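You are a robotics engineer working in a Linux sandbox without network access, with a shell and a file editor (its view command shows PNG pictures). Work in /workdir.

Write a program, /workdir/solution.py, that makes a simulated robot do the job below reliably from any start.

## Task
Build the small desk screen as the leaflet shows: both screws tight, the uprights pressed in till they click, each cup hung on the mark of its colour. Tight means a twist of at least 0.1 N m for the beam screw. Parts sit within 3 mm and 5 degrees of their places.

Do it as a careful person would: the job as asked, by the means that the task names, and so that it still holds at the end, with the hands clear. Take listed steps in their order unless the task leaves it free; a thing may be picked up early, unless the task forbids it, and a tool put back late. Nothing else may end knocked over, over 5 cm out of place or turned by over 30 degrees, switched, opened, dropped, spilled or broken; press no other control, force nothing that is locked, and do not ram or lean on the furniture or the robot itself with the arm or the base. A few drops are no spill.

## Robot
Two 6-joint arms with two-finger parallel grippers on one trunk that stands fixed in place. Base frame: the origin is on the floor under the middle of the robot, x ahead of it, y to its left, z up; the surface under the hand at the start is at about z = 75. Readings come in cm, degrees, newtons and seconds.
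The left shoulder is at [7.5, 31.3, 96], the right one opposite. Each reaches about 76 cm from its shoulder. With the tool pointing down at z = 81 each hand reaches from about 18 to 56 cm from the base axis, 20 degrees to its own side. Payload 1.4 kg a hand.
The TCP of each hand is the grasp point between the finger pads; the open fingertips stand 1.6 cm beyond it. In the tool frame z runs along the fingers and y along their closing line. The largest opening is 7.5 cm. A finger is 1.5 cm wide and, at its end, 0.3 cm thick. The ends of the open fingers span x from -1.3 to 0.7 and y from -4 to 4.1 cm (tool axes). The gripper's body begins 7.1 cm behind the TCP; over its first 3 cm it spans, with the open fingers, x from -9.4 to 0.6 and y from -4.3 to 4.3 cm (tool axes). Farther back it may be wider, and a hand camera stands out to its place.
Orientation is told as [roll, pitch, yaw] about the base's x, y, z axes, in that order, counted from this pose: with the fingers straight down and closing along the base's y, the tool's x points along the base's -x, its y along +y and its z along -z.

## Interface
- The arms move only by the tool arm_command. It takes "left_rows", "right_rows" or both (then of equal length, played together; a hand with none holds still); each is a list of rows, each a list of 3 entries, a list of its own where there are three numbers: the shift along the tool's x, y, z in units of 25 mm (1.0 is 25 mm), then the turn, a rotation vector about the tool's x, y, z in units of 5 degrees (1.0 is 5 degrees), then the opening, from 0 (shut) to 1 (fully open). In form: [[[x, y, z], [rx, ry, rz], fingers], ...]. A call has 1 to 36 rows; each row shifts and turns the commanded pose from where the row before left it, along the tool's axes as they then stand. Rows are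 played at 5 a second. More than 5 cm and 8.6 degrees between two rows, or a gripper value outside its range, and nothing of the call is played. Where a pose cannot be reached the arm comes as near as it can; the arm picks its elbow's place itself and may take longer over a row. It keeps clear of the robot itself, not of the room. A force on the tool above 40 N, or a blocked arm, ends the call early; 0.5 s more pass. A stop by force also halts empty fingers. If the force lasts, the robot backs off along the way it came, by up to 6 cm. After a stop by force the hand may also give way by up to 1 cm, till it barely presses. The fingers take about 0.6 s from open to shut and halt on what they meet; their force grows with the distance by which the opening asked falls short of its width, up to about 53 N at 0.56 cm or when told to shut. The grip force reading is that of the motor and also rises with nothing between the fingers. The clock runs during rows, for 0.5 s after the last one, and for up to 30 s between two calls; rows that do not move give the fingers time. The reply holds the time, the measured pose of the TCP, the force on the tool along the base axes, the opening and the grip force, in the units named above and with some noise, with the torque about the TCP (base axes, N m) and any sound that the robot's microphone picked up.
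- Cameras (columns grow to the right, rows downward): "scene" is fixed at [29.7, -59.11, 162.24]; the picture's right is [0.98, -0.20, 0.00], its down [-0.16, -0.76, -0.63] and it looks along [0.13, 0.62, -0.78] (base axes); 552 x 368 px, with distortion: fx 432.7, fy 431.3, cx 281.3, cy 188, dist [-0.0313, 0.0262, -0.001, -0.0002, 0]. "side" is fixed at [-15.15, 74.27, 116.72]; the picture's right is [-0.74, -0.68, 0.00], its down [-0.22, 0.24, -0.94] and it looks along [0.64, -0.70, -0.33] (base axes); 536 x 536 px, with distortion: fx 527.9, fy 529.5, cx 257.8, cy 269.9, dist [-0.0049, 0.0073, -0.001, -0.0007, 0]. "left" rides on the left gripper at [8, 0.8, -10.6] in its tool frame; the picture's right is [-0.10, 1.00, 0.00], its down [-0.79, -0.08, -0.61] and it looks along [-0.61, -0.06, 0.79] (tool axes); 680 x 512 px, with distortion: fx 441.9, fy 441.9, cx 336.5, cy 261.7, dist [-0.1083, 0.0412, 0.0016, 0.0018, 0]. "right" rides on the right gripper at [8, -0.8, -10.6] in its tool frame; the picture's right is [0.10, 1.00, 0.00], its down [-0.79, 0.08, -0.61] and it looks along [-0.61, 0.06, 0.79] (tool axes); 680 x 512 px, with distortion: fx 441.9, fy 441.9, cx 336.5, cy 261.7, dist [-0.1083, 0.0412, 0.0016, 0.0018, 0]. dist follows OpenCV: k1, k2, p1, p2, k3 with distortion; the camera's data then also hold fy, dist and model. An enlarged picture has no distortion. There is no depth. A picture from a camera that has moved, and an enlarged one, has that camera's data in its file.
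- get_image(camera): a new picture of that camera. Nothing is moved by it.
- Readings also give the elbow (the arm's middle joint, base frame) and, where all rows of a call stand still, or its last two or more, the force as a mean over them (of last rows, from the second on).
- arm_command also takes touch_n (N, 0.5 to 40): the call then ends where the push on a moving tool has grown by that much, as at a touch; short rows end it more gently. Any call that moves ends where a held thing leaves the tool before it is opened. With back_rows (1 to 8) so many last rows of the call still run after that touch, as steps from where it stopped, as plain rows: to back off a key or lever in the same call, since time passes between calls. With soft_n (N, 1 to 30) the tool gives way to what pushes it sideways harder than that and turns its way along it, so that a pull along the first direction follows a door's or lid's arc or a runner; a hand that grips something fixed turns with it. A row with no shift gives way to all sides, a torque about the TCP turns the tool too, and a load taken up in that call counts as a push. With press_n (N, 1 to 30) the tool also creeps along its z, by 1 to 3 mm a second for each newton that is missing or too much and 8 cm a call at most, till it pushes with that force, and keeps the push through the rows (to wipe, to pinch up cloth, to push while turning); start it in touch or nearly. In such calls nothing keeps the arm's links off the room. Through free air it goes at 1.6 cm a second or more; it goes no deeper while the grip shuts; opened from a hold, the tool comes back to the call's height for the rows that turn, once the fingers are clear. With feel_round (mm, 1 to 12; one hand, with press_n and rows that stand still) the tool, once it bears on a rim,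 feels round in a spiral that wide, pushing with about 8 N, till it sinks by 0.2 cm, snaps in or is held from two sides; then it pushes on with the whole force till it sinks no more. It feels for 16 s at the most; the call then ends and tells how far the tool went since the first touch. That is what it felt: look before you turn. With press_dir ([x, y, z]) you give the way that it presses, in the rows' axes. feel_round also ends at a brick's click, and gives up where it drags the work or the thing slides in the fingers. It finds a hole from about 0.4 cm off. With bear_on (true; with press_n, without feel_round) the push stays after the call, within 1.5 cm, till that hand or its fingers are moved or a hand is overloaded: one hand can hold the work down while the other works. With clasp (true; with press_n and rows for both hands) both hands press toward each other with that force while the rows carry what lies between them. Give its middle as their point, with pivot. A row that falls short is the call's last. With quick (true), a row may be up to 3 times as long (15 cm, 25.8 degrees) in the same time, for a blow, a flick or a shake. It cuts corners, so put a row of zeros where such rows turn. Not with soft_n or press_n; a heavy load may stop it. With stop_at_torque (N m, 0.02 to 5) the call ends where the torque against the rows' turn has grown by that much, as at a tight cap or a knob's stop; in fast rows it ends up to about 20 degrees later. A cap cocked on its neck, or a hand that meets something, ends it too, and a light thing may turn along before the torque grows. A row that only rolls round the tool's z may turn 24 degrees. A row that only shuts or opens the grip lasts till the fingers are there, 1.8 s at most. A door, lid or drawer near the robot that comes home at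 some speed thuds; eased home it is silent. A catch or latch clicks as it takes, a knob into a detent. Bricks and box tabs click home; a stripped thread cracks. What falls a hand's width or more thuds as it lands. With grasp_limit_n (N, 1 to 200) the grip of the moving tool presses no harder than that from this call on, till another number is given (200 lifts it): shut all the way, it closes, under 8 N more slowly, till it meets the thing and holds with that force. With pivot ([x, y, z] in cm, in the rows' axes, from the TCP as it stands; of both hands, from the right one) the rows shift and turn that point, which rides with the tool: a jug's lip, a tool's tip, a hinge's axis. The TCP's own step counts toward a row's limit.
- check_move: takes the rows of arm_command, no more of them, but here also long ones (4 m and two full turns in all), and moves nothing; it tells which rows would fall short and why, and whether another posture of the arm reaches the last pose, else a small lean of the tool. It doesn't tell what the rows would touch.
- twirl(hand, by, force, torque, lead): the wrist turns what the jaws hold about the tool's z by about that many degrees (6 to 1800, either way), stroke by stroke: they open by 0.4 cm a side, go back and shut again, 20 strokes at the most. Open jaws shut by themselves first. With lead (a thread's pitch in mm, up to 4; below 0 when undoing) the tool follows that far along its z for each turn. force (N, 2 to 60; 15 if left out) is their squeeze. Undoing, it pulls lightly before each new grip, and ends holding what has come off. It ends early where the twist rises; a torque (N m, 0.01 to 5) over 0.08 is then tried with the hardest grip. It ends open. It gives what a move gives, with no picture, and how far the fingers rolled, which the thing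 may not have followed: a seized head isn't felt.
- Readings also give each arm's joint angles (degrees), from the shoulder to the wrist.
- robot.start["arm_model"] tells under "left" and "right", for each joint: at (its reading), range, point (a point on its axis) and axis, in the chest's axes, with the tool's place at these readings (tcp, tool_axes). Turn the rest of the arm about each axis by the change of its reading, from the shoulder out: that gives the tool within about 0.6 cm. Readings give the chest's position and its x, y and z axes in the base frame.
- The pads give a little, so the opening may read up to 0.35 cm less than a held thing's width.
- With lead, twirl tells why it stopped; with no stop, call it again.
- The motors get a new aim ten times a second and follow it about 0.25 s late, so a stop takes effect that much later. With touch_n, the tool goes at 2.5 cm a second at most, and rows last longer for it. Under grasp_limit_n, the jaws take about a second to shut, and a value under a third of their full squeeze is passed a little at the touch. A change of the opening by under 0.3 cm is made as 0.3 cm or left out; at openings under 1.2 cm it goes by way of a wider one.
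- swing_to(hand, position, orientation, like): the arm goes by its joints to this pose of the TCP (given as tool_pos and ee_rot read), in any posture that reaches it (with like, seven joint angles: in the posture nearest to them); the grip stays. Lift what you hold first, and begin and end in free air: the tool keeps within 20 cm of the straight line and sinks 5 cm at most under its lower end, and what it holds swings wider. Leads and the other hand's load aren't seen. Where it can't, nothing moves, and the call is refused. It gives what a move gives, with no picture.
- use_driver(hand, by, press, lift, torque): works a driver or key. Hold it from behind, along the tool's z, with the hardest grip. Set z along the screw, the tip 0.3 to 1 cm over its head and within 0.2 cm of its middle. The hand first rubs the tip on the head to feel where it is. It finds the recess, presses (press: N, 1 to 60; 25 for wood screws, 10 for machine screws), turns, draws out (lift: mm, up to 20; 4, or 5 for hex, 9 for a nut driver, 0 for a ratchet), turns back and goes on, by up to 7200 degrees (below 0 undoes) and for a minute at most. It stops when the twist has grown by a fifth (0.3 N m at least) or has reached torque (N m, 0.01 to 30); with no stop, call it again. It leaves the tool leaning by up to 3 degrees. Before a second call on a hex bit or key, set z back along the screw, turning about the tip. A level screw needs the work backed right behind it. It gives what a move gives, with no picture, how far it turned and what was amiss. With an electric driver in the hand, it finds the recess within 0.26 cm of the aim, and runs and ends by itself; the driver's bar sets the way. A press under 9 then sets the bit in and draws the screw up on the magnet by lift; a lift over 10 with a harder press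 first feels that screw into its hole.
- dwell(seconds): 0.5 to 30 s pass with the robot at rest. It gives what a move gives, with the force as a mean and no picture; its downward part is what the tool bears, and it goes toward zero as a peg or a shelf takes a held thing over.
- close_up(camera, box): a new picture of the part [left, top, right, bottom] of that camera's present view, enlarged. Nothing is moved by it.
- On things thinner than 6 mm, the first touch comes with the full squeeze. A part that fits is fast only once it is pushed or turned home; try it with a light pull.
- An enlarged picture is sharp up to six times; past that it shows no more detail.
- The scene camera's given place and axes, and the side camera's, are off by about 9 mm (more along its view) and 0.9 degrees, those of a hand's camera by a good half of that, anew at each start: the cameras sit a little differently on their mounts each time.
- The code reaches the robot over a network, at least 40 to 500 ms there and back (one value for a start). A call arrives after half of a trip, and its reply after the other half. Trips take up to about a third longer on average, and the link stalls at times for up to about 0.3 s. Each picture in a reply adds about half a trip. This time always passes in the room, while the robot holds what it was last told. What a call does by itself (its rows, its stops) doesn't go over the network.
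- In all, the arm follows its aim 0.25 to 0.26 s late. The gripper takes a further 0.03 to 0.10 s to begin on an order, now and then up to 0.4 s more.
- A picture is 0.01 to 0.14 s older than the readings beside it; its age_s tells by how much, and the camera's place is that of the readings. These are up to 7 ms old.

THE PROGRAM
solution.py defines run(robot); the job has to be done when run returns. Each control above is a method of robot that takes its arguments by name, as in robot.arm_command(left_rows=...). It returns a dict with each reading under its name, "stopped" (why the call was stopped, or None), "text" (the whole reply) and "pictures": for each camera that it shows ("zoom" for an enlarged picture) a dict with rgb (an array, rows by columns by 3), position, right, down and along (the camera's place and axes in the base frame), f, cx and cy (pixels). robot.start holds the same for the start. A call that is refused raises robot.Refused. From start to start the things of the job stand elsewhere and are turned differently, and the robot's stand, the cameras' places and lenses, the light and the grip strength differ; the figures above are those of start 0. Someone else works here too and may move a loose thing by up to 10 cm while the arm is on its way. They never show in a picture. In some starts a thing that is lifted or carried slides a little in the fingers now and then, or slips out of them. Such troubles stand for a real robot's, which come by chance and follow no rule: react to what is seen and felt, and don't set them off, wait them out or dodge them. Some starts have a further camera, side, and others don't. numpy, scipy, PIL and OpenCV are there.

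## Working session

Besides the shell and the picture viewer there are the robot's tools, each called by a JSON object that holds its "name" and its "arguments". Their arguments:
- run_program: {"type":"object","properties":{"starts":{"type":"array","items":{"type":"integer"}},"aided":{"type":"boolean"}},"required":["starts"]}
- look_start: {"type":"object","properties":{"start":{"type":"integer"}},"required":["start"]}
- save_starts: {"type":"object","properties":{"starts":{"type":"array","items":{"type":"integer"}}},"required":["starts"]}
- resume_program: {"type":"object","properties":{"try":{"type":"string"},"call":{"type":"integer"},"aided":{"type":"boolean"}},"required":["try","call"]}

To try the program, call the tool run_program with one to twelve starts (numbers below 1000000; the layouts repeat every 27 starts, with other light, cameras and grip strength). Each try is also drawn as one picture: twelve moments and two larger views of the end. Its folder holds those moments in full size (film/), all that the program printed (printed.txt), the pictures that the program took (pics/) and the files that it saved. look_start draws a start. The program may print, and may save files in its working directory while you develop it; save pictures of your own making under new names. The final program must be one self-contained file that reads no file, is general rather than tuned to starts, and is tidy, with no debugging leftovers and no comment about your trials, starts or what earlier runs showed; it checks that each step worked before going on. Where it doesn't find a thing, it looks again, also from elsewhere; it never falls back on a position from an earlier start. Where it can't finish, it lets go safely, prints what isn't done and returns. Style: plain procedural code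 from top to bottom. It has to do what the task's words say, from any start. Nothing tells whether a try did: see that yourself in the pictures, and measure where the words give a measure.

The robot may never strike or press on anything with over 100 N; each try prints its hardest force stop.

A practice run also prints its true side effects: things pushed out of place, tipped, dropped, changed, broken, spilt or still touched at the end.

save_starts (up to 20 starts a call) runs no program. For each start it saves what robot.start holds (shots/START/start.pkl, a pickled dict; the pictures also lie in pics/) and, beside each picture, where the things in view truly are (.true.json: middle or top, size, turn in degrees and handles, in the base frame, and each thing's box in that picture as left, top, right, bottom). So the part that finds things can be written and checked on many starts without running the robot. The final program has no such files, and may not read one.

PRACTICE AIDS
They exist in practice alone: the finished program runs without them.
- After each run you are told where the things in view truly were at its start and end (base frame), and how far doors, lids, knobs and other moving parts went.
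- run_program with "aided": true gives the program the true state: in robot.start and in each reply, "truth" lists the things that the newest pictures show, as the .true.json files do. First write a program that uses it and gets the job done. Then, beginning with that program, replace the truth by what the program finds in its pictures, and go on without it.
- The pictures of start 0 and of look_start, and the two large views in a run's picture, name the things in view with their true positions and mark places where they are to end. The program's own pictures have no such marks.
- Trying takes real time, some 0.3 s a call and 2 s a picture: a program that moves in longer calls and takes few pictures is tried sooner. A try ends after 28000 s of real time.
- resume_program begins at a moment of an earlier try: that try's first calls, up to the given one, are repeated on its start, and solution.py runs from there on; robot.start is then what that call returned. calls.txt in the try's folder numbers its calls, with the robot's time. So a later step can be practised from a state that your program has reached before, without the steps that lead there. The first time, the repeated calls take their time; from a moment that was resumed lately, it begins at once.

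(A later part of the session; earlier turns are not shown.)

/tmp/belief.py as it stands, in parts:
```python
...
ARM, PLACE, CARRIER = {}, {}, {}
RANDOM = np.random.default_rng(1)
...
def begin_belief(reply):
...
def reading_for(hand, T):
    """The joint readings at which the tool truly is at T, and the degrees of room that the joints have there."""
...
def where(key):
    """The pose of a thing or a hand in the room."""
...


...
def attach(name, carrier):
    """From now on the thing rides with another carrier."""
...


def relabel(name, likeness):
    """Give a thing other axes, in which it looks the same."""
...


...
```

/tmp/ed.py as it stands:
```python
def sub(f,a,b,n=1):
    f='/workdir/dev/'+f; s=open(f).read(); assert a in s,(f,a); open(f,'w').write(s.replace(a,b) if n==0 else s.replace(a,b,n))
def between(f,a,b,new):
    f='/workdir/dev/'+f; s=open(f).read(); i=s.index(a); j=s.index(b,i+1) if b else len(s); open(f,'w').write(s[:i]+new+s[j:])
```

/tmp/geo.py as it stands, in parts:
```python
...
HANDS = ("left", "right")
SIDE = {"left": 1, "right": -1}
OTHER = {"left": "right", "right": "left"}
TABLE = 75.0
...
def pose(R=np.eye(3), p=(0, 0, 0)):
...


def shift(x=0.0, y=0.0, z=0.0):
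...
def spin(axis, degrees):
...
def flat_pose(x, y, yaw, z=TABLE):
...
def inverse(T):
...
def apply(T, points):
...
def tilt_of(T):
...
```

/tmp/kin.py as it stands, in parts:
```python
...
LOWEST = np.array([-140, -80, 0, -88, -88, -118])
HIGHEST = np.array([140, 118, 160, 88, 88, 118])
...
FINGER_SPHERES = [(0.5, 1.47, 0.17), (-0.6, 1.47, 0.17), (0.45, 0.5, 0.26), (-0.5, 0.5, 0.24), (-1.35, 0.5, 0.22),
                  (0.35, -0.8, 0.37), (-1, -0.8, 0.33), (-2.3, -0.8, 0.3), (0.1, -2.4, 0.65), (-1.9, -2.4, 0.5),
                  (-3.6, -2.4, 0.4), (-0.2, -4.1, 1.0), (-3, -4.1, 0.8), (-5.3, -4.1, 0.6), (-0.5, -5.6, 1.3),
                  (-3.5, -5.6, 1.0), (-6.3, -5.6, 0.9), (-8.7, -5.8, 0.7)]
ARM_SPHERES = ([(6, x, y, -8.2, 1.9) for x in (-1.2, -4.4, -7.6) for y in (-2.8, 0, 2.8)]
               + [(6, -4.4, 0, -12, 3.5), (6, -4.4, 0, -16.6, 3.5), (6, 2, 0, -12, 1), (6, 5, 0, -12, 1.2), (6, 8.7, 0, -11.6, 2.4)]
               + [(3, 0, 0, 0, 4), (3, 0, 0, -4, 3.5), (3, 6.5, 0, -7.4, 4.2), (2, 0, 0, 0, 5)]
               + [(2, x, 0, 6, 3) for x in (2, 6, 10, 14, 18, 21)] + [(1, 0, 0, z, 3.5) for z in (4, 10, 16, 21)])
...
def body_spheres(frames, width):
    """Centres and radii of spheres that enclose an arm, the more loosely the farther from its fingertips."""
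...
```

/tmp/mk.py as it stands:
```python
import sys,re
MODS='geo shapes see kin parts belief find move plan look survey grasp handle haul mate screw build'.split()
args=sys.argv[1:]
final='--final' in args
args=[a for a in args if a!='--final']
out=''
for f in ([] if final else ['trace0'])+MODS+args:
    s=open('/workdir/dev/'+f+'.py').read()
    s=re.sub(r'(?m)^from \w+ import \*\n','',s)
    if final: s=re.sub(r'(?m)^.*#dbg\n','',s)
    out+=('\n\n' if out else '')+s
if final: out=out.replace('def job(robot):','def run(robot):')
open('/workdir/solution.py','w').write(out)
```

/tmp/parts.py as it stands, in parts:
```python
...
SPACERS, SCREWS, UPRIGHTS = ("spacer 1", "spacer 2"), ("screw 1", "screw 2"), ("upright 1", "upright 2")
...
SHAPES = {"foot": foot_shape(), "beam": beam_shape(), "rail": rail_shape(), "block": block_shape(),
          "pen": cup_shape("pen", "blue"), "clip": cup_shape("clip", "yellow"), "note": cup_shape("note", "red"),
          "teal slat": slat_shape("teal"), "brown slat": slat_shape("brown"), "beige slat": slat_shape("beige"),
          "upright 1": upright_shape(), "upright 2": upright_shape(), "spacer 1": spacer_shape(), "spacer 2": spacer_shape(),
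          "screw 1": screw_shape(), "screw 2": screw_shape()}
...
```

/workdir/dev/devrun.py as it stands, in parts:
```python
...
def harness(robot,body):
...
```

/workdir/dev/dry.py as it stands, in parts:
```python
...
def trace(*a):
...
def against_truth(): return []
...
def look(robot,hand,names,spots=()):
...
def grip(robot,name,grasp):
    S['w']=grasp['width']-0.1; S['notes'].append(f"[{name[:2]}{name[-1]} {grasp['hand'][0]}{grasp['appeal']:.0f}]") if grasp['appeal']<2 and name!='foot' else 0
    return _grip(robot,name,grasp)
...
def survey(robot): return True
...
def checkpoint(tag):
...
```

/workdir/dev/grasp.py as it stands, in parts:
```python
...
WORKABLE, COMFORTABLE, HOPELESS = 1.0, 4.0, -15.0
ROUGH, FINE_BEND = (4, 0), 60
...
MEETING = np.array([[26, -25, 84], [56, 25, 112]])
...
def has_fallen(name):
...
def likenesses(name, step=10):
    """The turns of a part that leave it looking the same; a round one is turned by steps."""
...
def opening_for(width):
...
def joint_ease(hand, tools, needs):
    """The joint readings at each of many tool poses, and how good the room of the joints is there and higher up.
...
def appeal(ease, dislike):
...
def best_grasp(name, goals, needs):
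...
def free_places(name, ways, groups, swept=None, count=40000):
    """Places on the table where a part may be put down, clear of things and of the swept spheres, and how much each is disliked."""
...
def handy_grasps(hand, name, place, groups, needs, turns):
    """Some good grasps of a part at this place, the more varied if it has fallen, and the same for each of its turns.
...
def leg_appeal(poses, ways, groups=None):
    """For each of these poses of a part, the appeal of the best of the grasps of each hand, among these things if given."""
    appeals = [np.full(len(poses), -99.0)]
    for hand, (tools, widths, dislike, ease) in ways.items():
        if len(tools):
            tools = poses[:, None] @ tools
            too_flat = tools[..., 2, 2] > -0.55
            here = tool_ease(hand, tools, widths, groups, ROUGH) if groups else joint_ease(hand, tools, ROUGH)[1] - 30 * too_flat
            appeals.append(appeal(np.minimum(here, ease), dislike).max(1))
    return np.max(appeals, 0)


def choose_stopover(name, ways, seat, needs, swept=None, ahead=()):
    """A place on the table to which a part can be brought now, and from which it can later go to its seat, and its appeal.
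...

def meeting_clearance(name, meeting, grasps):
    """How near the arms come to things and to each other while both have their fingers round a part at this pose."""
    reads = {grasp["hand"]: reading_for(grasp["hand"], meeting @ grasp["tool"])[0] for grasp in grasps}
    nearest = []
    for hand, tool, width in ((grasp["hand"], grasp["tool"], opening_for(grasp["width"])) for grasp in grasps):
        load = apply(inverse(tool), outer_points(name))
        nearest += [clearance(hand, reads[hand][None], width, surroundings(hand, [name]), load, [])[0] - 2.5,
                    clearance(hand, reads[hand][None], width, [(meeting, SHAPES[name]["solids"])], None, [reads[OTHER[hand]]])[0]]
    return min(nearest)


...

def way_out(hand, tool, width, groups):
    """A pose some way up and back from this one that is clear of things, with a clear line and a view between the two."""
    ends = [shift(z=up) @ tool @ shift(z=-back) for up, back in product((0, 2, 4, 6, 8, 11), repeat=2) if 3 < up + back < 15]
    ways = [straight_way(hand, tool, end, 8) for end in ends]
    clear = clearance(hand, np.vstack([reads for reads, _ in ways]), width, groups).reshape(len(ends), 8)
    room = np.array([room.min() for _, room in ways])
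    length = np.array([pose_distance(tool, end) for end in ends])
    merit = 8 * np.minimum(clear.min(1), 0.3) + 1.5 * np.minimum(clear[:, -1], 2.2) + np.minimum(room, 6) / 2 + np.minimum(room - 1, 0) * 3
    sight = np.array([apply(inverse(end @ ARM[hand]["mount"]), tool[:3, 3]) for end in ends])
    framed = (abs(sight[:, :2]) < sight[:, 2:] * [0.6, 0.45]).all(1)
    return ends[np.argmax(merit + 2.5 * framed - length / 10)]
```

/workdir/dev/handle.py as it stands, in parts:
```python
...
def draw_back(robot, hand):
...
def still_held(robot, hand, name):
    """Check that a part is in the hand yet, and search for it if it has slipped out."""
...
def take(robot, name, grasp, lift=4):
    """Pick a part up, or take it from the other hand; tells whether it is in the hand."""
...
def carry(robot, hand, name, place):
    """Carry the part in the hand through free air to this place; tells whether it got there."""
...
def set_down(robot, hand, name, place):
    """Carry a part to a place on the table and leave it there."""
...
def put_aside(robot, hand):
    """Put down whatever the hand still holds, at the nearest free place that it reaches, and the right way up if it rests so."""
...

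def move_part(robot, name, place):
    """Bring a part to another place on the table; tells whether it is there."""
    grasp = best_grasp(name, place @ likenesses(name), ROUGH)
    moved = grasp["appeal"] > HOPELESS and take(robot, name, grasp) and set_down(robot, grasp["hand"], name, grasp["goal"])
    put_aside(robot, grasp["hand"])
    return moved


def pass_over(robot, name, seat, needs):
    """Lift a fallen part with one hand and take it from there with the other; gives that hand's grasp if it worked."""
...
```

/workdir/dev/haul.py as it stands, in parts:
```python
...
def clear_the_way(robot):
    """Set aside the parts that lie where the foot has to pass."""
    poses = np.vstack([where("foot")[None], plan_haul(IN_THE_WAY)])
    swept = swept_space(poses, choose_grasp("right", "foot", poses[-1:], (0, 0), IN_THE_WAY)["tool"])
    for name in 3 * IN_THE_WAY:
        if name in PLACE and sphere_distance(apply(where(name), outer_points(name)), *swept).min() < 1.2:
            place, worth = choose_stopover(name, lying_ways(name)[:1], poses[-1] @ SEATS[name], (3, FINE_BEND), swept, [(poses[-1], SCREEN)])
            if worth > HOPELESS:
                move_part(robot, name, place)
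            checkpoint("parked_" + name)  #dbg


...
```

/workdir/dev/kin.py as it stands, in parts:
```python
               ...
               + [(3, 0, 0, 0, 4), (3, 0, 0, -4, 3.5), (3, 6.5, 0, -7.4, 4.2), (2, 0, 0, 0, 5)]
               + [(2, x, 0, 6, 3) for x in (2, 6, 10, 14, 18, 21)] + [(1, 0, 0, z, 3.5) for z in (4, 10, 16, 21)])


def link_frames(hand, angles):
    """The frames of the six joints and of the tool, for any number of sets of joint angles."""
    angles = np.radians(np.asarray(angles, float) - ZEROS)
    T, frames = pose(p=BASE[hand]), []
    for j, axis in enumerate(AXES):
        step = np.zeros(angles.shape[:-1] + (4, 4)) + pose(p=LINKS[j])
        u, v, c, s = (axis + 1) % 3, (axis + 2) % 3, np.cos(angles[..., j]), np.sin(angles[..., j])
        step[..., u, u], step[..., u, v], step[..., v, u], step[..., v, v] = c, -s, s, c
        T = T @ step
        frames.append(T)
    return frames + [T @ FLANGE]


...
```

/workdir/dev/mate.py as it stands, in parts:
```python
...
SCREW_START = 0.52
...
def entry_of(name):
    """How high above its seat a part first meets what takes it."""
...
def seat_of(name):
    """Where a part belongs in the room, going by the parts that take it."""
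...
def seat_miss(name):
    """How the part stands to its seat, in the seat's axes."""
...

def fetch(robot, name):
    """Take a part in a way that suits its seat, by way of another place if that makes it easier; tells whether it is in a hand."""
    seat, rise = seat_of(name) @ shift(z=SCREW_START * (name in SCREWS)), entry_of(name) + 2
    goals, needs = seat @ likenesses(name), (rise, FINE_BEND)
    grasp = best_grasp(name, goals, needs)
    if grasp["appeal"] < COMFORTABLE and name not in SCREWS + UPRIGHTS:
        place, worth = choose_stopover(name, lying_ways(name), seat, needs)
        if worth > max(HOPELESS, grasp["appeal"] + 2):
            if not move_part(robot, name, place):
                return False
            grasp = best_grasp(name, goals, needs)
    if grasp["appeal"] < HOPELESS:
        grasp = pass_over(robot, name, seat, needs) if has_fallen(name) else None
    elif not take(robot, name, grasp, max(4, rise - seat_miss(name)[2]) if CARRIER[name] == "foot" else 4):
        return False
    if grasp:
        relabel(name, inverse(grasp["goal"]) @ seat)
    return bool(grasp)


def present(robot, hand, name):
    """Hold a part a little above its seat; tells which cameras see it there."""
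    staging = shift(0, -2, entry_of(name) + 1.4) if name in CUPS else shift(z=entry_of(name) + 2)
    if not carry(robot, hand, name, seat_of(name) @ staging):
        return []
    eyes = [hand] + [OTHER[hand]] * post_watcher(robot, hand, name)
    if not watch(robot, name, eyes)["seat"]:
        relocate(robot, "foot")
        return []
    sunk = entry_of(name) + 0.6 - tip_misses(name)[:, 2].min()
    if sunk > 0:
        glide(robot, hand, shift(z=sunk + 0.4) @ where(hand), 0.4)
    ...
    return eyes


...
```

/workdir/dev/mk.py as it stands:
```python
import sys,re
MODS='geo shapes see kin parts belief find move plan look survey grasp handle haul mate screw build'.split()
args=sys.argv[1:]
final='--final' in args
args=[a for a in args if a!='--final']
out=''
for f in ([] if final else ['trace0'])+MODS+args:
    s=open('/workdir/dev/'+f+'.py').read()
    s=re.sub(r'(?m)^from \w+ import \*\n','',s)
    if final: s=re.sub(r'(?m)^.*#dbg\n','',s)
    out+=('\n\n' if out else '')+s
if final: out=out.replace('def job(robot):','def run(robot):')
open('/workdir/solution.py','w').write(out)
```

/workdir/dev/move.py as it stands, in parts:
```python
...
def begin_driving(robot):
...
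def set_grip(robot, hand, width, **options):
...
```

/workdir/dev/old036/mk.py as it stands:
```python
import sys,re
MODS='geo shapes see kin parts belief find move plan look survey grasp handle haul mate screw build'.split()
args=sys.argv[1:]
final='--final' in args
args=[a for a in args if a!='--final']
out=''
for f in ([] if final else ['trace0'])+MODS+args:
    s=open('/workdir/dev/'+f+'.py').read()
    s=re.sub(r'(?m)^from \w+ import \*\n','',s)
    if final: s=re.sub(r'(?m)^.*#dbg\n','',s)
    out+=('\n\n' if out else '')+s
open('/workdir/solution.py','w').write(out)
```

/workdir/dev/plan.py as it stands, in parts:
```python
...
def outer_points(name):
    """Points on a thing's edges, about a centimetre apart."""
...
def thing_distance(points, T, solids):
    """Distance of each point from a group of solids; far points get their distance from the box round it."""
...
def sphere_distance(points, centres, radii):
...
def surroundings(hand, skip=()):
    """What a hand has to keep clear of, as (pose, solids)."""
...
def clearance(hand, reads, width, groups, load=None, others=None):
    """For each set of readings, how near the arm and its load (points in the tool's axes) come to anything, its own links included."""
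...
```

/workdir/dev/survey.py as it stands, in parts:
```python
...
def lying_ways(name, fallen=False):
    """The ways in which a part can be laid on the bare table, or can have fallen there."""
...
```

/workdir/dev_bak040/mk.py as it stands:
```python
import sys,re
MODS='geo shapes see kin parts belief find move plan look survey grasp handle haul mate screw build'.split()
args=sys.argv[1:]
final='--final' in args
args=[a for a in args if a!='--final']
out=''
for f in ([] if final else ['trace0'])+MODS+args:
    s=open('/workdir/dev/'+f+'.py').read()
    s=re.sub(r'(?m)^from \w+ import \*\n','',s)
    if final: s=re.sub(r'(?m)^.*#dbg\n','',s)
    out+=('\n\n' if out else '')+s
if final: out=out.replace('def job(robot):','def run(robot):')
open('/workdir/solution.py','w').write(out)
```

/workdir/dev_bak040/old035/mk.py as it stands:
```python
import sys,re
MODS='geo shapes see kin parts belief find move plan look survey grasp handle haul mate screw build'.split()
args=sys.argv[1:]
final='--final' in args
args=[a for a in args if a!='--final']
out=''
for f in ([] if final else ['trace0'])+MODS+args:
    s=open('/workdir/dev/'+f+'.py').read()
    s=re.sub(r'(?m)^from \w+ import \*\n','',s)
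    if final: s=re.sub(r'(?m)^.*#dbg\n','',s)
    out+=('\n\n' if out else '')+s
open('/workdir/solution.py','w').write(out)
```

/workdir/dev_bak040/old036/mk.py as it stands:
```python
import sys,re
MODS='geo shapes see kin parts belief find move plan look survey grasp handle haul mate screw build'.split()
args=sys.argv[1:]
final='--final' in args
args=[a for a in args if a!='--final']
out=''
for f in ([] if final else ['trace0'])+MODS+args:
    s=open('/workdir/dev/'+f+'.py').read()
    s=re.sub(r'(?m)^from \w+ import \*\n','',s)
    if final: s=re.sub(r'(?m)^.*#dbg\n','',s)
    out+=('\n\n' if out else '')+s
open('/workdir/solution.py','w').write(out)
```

```bash
cd /workdir/dev; PYTHONPATH=. python3 - <<'E'
import ed
ed.between('grasp.py','def meeting_clearance','def way_out','''def fitting_pairs(first, second):
    """The pairs of grasps, one from each of two lists, that leave room for both hands."""
    hands = [[[column[:HAND_SPHERES] for column in body_spheres([tool] * 7, opening_for(width))] for tool, width in zip(*ways[:2])]
             for ways in (first, second)]
    points, radii = (np.array(column) for column in zip(*hands[1]))
    return np.argwhere([(sphere_distance(points, *spheres) - radii).min(1) > 1.2 for spheres in hands[0]])


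def meeting_clearance(name, meeting, grasps):
    """How near the arms come to things and to each other while both have their fingers round a part at this pose."""
    reads = {grasp["hand"]: reading_for(grasp["hand"], meeting @ grasp["tool"])[0] for grasp in grasps}
    nearest = []
    for hand, tool, width in ((grasp["hand"], grasp["tool"], opening_for(grasp["width"])) for grasp in grasps):
        load = apply(inverse(tool), outer_points(name))
        nearest += [clearance(hand, reads[hand][None], width, surroundings(hand, [name]), load, [])[0] - 2.5,
                    clearance(hand, reads[hand][None], width, [], None, [reads[OTHER[hand]]])[0]]
    return min(nearest)


def choose_meeting(giver, name, seat, needs, count=60000):
    """How a hand can lift a fallen part and pass it to the other, which takes it as the seat demands.

    Gives the two grasps, the first with the part's pose in the air as its goal, or None.
    """
    taker, turns = OTHER[giver], likenesses(name, 90)
    giving = handy_grasps(giver, name, where(name), surroundings(giver), ROUGH, turns[:1])
    taking = handy_grasps(taker, name, seat, surroundings(taker, [name]) + [(seat, SHAPES[name]["solids"])], needs, turns)
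    pairs = fitting_pairs(giving, taking) if len(giving[0]) and len(taking[0]) else []
    if not len(pairs):
        return None
    reads = np.c_[SIDE[giver] * RANDOM.uniform(-70, 0, count), RANDOM.uniform(LOWEST + 12, HIGHEST - 12, (count, 6))[:, 1:]]
    tools = link_frames(giver, reads)[6]
    tools = tools[((tools[:, :3, 3] > MEETING[0]) & (tools[:, :3, 3] < MEETING[1])).all(1)].repeat(5, 0)
    first, second = pairs[RANDOM.integers(len(pairs), size=len(tools))].T
    poses = tools @ np.linalg.inv(giving[0][first])
    ease = [joint_ease(giver, tools, ROUGH)[1], joint_ease(taker, poses @ taking[0][second], ROUGH)[1], giving[3][first], taking[3][second]]
    appeals = appeal(np.min(ease, 0), (giving[2][first] + taking[2][second]) / 2)
    trace("  meetings", len(pairs), (appeals > HOPELESS).sum(), (appeals > 0).sum())  #dbg
    for k in np.argsort(poses[:, 2, 3] / 10 - appeals)[:min(200, (appeals > HOPELESS).sum())]:
        goal = seat @ inverse(turns[second[k] * len(turns) // len(taking[0])])
        grasps = [{"hand": giver, "tool": giving[0][first[k]], "width": giving[1][first[k]], "goal": poses[k], "appeal": appeals[k]},
                  {"hand": taker, "tool": taking[0][second[k]], "width": taking[1][second[k]], "goal": goal}]
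        if meeting_clearance(name, poses[k], grasps) > 0.1:
            trace("  meeting", giver, name, poses[k][:3, 3], appeals[k], [(grasp["tool"][:3, 3], grasp["width"]) for grasp in grasps])  #dbg
            return grasps
    return None


''')
ed.sub('kin.py','''

def link_frames''','''HAND_SPHERES = 2 * len(FINGER_SPHERES) + sum(sphere[0] == 6 for sphere in ARM_SPHERES)


def link_frames''')
s=open('kin.py').read().replace('''(4, 10, 16, 21)])
HAND''','''(4, 10, 16, 21)])
HAND'''); open('kin.py','w').write(s)
s=open('dry.py').read().replace("if grasp['appeal']<2 and","if grasp.get('appeal',9)<2 and"); open('dry.py','w').write(s)
E
grep -n -B2 -A3 "^HAND_SPH" kin.py | cut -c1-120
(OMP_NUM_THREADS=1 timeout 550 python3 t58.py 1 1 pen clip note > /tmp/a.txt 2>&1 &) ; OMP_NUM_THREADS=1 timeout 550 python3 t58.py 1 2 beam brown_slat rail upright_1 spacer_2 > /tmp/b.txt 2>&1; cat /tmp/a.txt /tmp/b.txt | cut -c1-150; grep -h meeting /tmp/t58_{beam,brow,rail,spac}*.txt | cut -c1-170 | head -30
```

```text
28-               + [(3, 0, 0, 0, 4), (3, 0, 0, -4, 3.5), (3, 6.5, 0, -7.4, 4.2), (2, 0, 0, 0, 5)]
29-               + [(2, x, 0, 6, 3) for x in (2, 6, 10, 14, 18, 21)] + [(1, 0, 0, z, 3.5) for z in (4, 10, 16, 21)])
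30:HAND_SPHERES = 2 * len(FINGER_SPHERES) + sum(sphere[0] == 6 for sphere in ARM_SPHERES)
31-
32-
33-def link_frames(hand, angles):
pen 1 [52.7 -4.3] OK meet t145 cpu24 so pen[ 31 -27]e-43.7 pen:m.8 pen:m.8 [pen l2]
pen 2 [56.8 19.4] OK meet t154 cpu17 so pen[46 55]e-70.7
pen 3 [ 35.6 -23. ] OK  t141 cpu12 so pen[ 32 -21]e2.8
pen 4 [ 43.  -26.3] OK  t147 cpu13 so pen[ 36 -24]e6.0
clip 1 [ 45.4 -15.5] FAILED meet t0 cpu34 so clip[ 38 -23]e-53.0 FAIL clip so clip[ 49 -18]e-52.5 FAIL clip so clip[49 -9]e-51.9 FAIL clip so clip[ 25
clip 2 [ 51.4 -20.6] OK  t150 cpu16 so clip[33 49]e-1.5 [clp l-2]
clip 3 [ 32.9 -28.9] OK  t135 cpu13 so clip[ 32 -30]e4.5
clip 4 [ 35.5 -34.5] OK  t145 cpu14 so clip[ 36 -25]e6.0
clip 5 [54.7 -3.3] OK meet t139 cpu14 so clip[ 28 -41]e-58.6
note 1 [ 48.4 -21.6] OK  t145 cpu15 so note[ 44 -13]e5.5
note 2 [ 27.2 -15.3] OK  t141 cpu13 so note[ 44 -10]e4.2
note 3 [ 29.3 -15.7] OK  t97 cpu5 note:touch right -0.8 note:touch right -0.7
note 4 [ 48.6 -25.3] OK  t153 cpu22 so note[ 43 -12]e0.8 [noe r1]
note 5 [ 30.4 -19.8] OK  t145 cpu12 so note[ 34 -30]e0.5 note:touch right -0.8 note:touch right -0.7
beam 1 [ 32.9 -28.9] OK meet t129 cpu11 so beam[ 36 -18]e-52.2
beam 1 [ 57.9 -16.8] FAILED  t0 cpu10 so beam[ 42 -12]e-99.0 FAIL beam so beam[45 -9]e-99.0 FAIL beam so beam[ 44 -11]e-99.0 FAIL beam so beam[ 44 -11
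brown slat 0 [ 36.7 -11.5] OK meet t144 cpu10 so brown[48 -4]e-51.5 [brt r0]
brown slat 0 [ 42.1 -19. ] OK meet t144 cpu12 so brown[ 46 -13]e-52.6 [brt r0]
rail 1 [ 49.2 -14.3] OK meet t124 cpu17 so rail[ 47 -11]e-52.2
rail 1 [ 35.9 -27.7] OK meet t117 cpu17 so rail[ 35 -28]e-52.9
rail 2 [ 46.  -16.2] FAILED meet t0 cpu29 so rail[46 -6]e-51.9 FAIL rail so rail[ 41 -29]e-52.6 FAIL rail so rail[44 -7]e-52.9 FAIL rail so rail[ 44 -
rail 2 [42.6 34.8] OK meet t130 cpu16 so rail[45 53]e-52.5
rail 3 [ 41.7 -12.8] OK meet t124 cpu14 so rail[ 42 -13]e-99.0
rail 3 [ 38.4 -16.1] OK meet t130 cpu12 so rail[ 40 -14]e-99.0
upright 1 0 [ 38.2 -13.3] OK meet t130 cpu18 
upright 1 0 [ 40.4 -14.5] OK meet t129 cpu8 
upright 1 1 [ 28.1 -31.6] OK meet t135 cpu12 
upright 1 1 [ 29.4 -24.6] OK meet t130 cpu14 
spacer 2 1 [ 51.8 -10. ] OK  t93 cpu21 so space[ 51 -10]e1.1 [sp2 l2]
spacer 2 1 [51.5 -6. ] OK meet t131 cpu23 so space[50 -6]e-50.9 spacer 2:view -0.3
  meetings 82 3426 668
  meeting right brown slat [39.39 -23.37 85.35] 0.39 (([3.00 1.40 2.20] 4.40) ([-6.00 0.00 3.16] 1.20))
  meetings 9 770 0
  meetings 174 2753 1483
  meeting right rail [36.16 -8.02 98.24] 3.71 (([1.50 0.90 0.70] 1.40) ([-6.00 0.00 1.98] 2.20))
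  meetings 328 4285 3305
  meeting left rail [40.80 -19.27 85.48] 5.00 (([0.00 -0.90 0.70] 1.40) ([4.00 0.00 2.05] 2.20))
  meetings 525 512 259
  meeting right rail [43.90 11.63 106.32] 3.54 (([1.50 0.00 -0.65] 2.20) ([-6.00 0.00 1.98] 2.20))
  meetings 68 485 457
  meetings 420 1486 1393
  meeting right spacer 2 [39.99 -1.61 85.86] 5.28 (([1.30 0.30 1.50] 3.00) ([0.00 0.00 2.05] 5.20))
```

```bash
cd /workdir/dev; PYTHONPATH=. python3 - <<'E'
import ed
ed.sub('grasp.py','''    for k in np.argsort(poses[:, 2, 3] / 10 - appeals)[:min(200, (appeals > HOPELESS).sum())]:
''','''    best = np.argsort(poses[:, 2, 3] / 10 + RANDOM.normal(size=len(poses)) - appeals)[:2000]
    load = outer_points(name)[::3] @ poses[best, :3, :3].swapaxes(1, 2) + poses[best, None, :3, 3]
    clear = np.min([thing_distance(load, *group).min(1) for group in surroundings(None, [name])], 0) > 3
    for k in best[clear & (appeals[best] > HOPELESS)][:250]:
''')
ed.sub('grasp.py','appeals = [np.full(len(poses), -99.0)]','appeals = [np.full(len(poses), -35.0)]')
ed.between('handle.py','def move_part',None,'''def pass_over(robot, name, place, needs):
    """Lift a fallen part with one hand and take it from there with the other; gives that hand's grasp if it worked."""
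    plans = [plan for plan in (choose_meeting(hand, name, place, needs) for hand in HANDS) if plan]
    if not plans:
        return None
    giving, taking = max(plans, key=lambda plan: plan[0]["appeal"])
    if take(robot, name, giving) and carry(robot, giving["hand"], name, giving["goal"]):
        look(robot, giving["hand"], [name])
        for _ in range(2):
            if CARRIER.get(name) == giving["hand"] and take(robot, name, taking):
                return taking
    put_aside(robot, giving["hand"])
    return None


def pick_up(robot, name, place, needs, lift=4):
    """Take a part in a way that suits the place that it is to go to; gives the grasp if it worked."""
    grasp = best_grasp(name, place @ likenesses(name), needs)
    if grasp["appeal"] < HOPELESS:
        return pass_over(robot, name, place, needs) if has_fallen(name) else None
    return grasp if take(robot, name, grasp, lift) else None


def move_part(robot, name, place):
    """Bring a part to another place on the table; tells whether it is there."""
    grasp = pick_up(robot, name, place, ROUGH)
    moved = bool(grasp) and set_down(robot, grasp["hand"], name, grasp["goal"])
    for hand in HANDS:
        put_aside(robot, hand)
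    return moved
''')
ed.between('mate.py','def fetch','def present','''def fetch(robot, name):
    """Take a part in a way that suits its seat, by way of another place if that makes it easier; tells whether it is in a hand."""
    seat, rise = seat_of(name) @ shift(z=SCREW_START * (name in SCREWS)), entry_of(name) + 2
    needs = rise, FINE_BEND
    direct = best_grasp(name, seat @ likenesses(name), needs)["appeal"]
    if direct < COMFORTABLE and name not in SCREWS + UPRIGHTS:
        place, worth = choose_stopover(name, lying_ways(name), seat, needs)
        if worth > max(HOPELESS, direct + 2) and not move_part(robot, name, place):
            return False
    grasp = pick_up(robot, name, seat, needs, max(4, rise - seat_miss(name)[2]) if CARRIER[name] == "foot" else 4)
    if grasp:
        relabel(name, inverse(grasp["goal"]) @ seat)
    elif name in PLACE and has_fallen(name) and direct < HOPELESS:
        place, worth = choose_stopover(name, lying_ways(name), where(name), ROUGH)
        if worth > HOPELESS:
            move_part(robot, name, place)
    return bool(grasp)


''')
ed.sub('haul.py','''            if worth > HOPELESS:
''','''            if worth > HOPELESS or place is not None and has_fallen(name):
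''')
E
(OMP_NUM_THREADS=1 timeout 570 python3 t58.py 1 1 pen clip note > /tmp/a.txt 2>&1 &) ; OMP_NUM_THREADS=1 timeout 570 python3 t58.py 1 2 beam brown_slat rail spacer_2 > /tmp/b.txt 2>&1; sleep 20; cat /tmp/a.txt /tmp/b.txt | cut -c1-150
```

```text
pen 1 [52.7 -4.3] OK meet t146 cpu18 so pen[50 -7]e-35.0 [pen l2]
pen 2 [56.8 19.4] OK meet t152 cpu14 so pen[47 47]e-35.0
pen 3 [ 35.6 -23. ] OK  t141 cpu13 so pen[ 32 -21]e2.8
pen 4 [ 43.  -26.3] OK  t147 cpu13 so pen[ 36 -27]e6.0
clip 1 [ 45.4 -15.5] OK meet t172 cpu23 so clip[ 28 -19]e-35.0 so clip[ 43 -13]e6.0 FAIL clip so clip[ 42 -17]e-35.0
clip 2 [ 51.4 -20.6] OK  t151 cpu13 so clip[28 47]e-1.5 [clp l-2]
clip 3 [ 32.9 -28.9] OK  t133 cpu10 so clip[ 32 -27]e4.5
clip 4 [ 35.5 -34.5] OK  t143 cpu9 so clip[ 29 -19]e6.2
clip 5 [54.7 -3.3] OK meet t132 cpu13 so clip[ 37 -18]e-35.0
note 1 [ 48.4 -21.6] OK  t144 cpu17 so note[ 50 -30]e5.5
note 2 [ 27.2 -15.3] OK  t140 cpu15 so note[ 39 -23]e4.2
note 3 [ 29.3 -15.7] OK  t99 cpu5 note:touch right -0.8 note:touch right -0.7
note 4 [ 48.6 -25.3] OK  t143 cpu15 so note[ 47 -23]e0.8 [noe r1]
note 5 [ 30.4 -19.8] OK  t144 cpu12 so note[ 30 -24]e3.7 note:touch right -0.8 note:touch right -0.7
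beam 1 [ 32.9 -28.9] OK meet t122 cpu11 so beam[ 41 -13]e-35.0
beam 1 [ 57.9 -16.8] FAILED  t0 cpu13 so beam[45 -9]e-35.0 so beam[ 44 -13]e-35.0 FAIL beam so beam[ 43 -12]e-35.0 so beam[ 44 -12]e-35.0 FAIL beam so
brown slat 0 [ 36.7 -11.5] OK meet t145 cpu10 so brown[ 36 -11]e-35.0 [brt r1]
brown slat 0 [ 42.1 -19. ] OK meet t146 cpu10 so brown[ 41 -17]e-35.0 [brt r0]
rail 1 [ 49.2 -14.3] OK meet t120 cpu13 so rail[ 46 -11]e-35.0
rail 1 [ 35.9 -27.7] OK meet t132 cpu14 so rail[ 40 -30]e-35.0
rail 2 [ 46.  -16.2] OK meet t244 cpu34 so rail[ 42 -13]e-35.0 so rail[ 42 -14]e5.0 FAIL rail so rail[ 42 -13]e-35.0 so rail[ 41 -14]e6.0 FAIL rail so
rail 2 [42.6 34.8] OK meet t126 cpu11 so rail[45 45]e-35.0
rail 3 [ 41.7 -12.8] OK meet t129 cpu13 so rail[ 43 -13]e-35.0
rail 3 [ 38.4 -16.1] OK meet t129 cpu14 so rail[ 38 -17]e-35.0
spacer 2 1 [ 34.6 -12.9] OK meet t137 cpu34 so space[ 33 -16]e-35.0
spacer 2 1 [ 38.2 -13.3] OK meet t138 cpu25 so space[ 39 -12]e-35.0 spacer 2:view 0.2
```

```bash
cd /workdir/dev; cat > x4.py <<'E'
CASES={0:('brown slat',X,40,1),1:('rail',X,85,5),2:('beam',X,85,4),3:('pen',X,-50,1),4:('pen',X,45,1),5:('note',Y,60,1),6:('upright 1',X,45,1),7:('spacer 1',X,80,2),8:('clip',X,75,1.5),9:('teal slat',X,-40,1)}
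def which(robot):
    for s in CASES:
        if np.allclose(pickle.load(open(f'/workdir/shots/{s}/start.pkl','rb'))['left_tool_pos'],robot.start['left_tool_pos'],atol=0.2): return CASES[s]
def tip_over(robot,name,axis,angle,up):
    T=spin(axis,angle); way=shift(z=TABLE+up-apply(T,outer_points(name))[:,2].min())@T
    poses,cost=free_places(name,[way],surroundings(None,[name,'table']))
    poses=poses[np.argsort(cost+np.hypot(poses[:,0,3]-38,abs(poses[:,1,3])-25)/8)[:300]][::8]
    g=best_grasp(name,poses,(0,0)); hand=g['hand']
    if not(take(robot,name,g) and carry(robot,hand,name,g['goal'])): return False
    set_grip(robot,hand,7.5); draw_back(robot,hand); attach(name,hand); PLACE[name]=inverse(where(hand))@g['goal']; ARM[hand]['dropped']=True
    still_held(robot,hand,name); return name in PLACE
def body(robot):
    name,axis,angle,up=which(robot)
    begin_belief(robot.start); begin_driving(robot); survey(robot)
    if not tip_over(robot,name,axis,angle,up): trace('RESULT not found'); return
    checkpoint('fallen')
    for attempt in range(3):
        if name not in PLACE or not has_fallen(name): break
        way=shift(z=TABLE-SHAPES[name]['edges'][:,2].min()+6*(name in UPRIGHTS))
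        if name in UPRIGHTS:
            g=pick_up(robot,name,flat_pose(33,14,40,86),ROUGH); trace('RESULT upright',bool(g))
            if g: carry(robot,g['hand'],name,g['goal']); look(robot,g['hand'],[name]); break
            continue
        place,worth=choose_stopover(name,[way],flat_pose(36,0,0,92),ROUGH)
        trace('RESULT moved',move_part(robot,name,place))
    robot.get_image(camera='scene'); trace('RESULT',name,tilt_of(where(name)) if name in PLACE else None,[r for r in against_truth() if r[0]==name])
def run(robot): harness(robot,body)
E
python3 mk.py devrun x4; python3 -c "
import pickle
for s in range(10): print(s,pickle.load(open(f'/workdir/shots/{s}/start.pkl','rb'))['left_tool_pos'],end='; ')"
```

```text
0 [23.32, 49.28, 101.88]; 1 [24.09, 49.37, 97.78]; 2 [23.68, 49.51, 97.79]; 3 [23.69, 49.52, 97.81]; 4 [23.74, 49.68, 97.84]; 5 [23.14, 48.85, 101.77]; 6 [33.52, 21.1, 98.05]; 7 [23.4, 49.89, 97.74]; 8 [23.25, 49.86, 97.82]; 9 [23.76, 49.3, 97.83]; 
```

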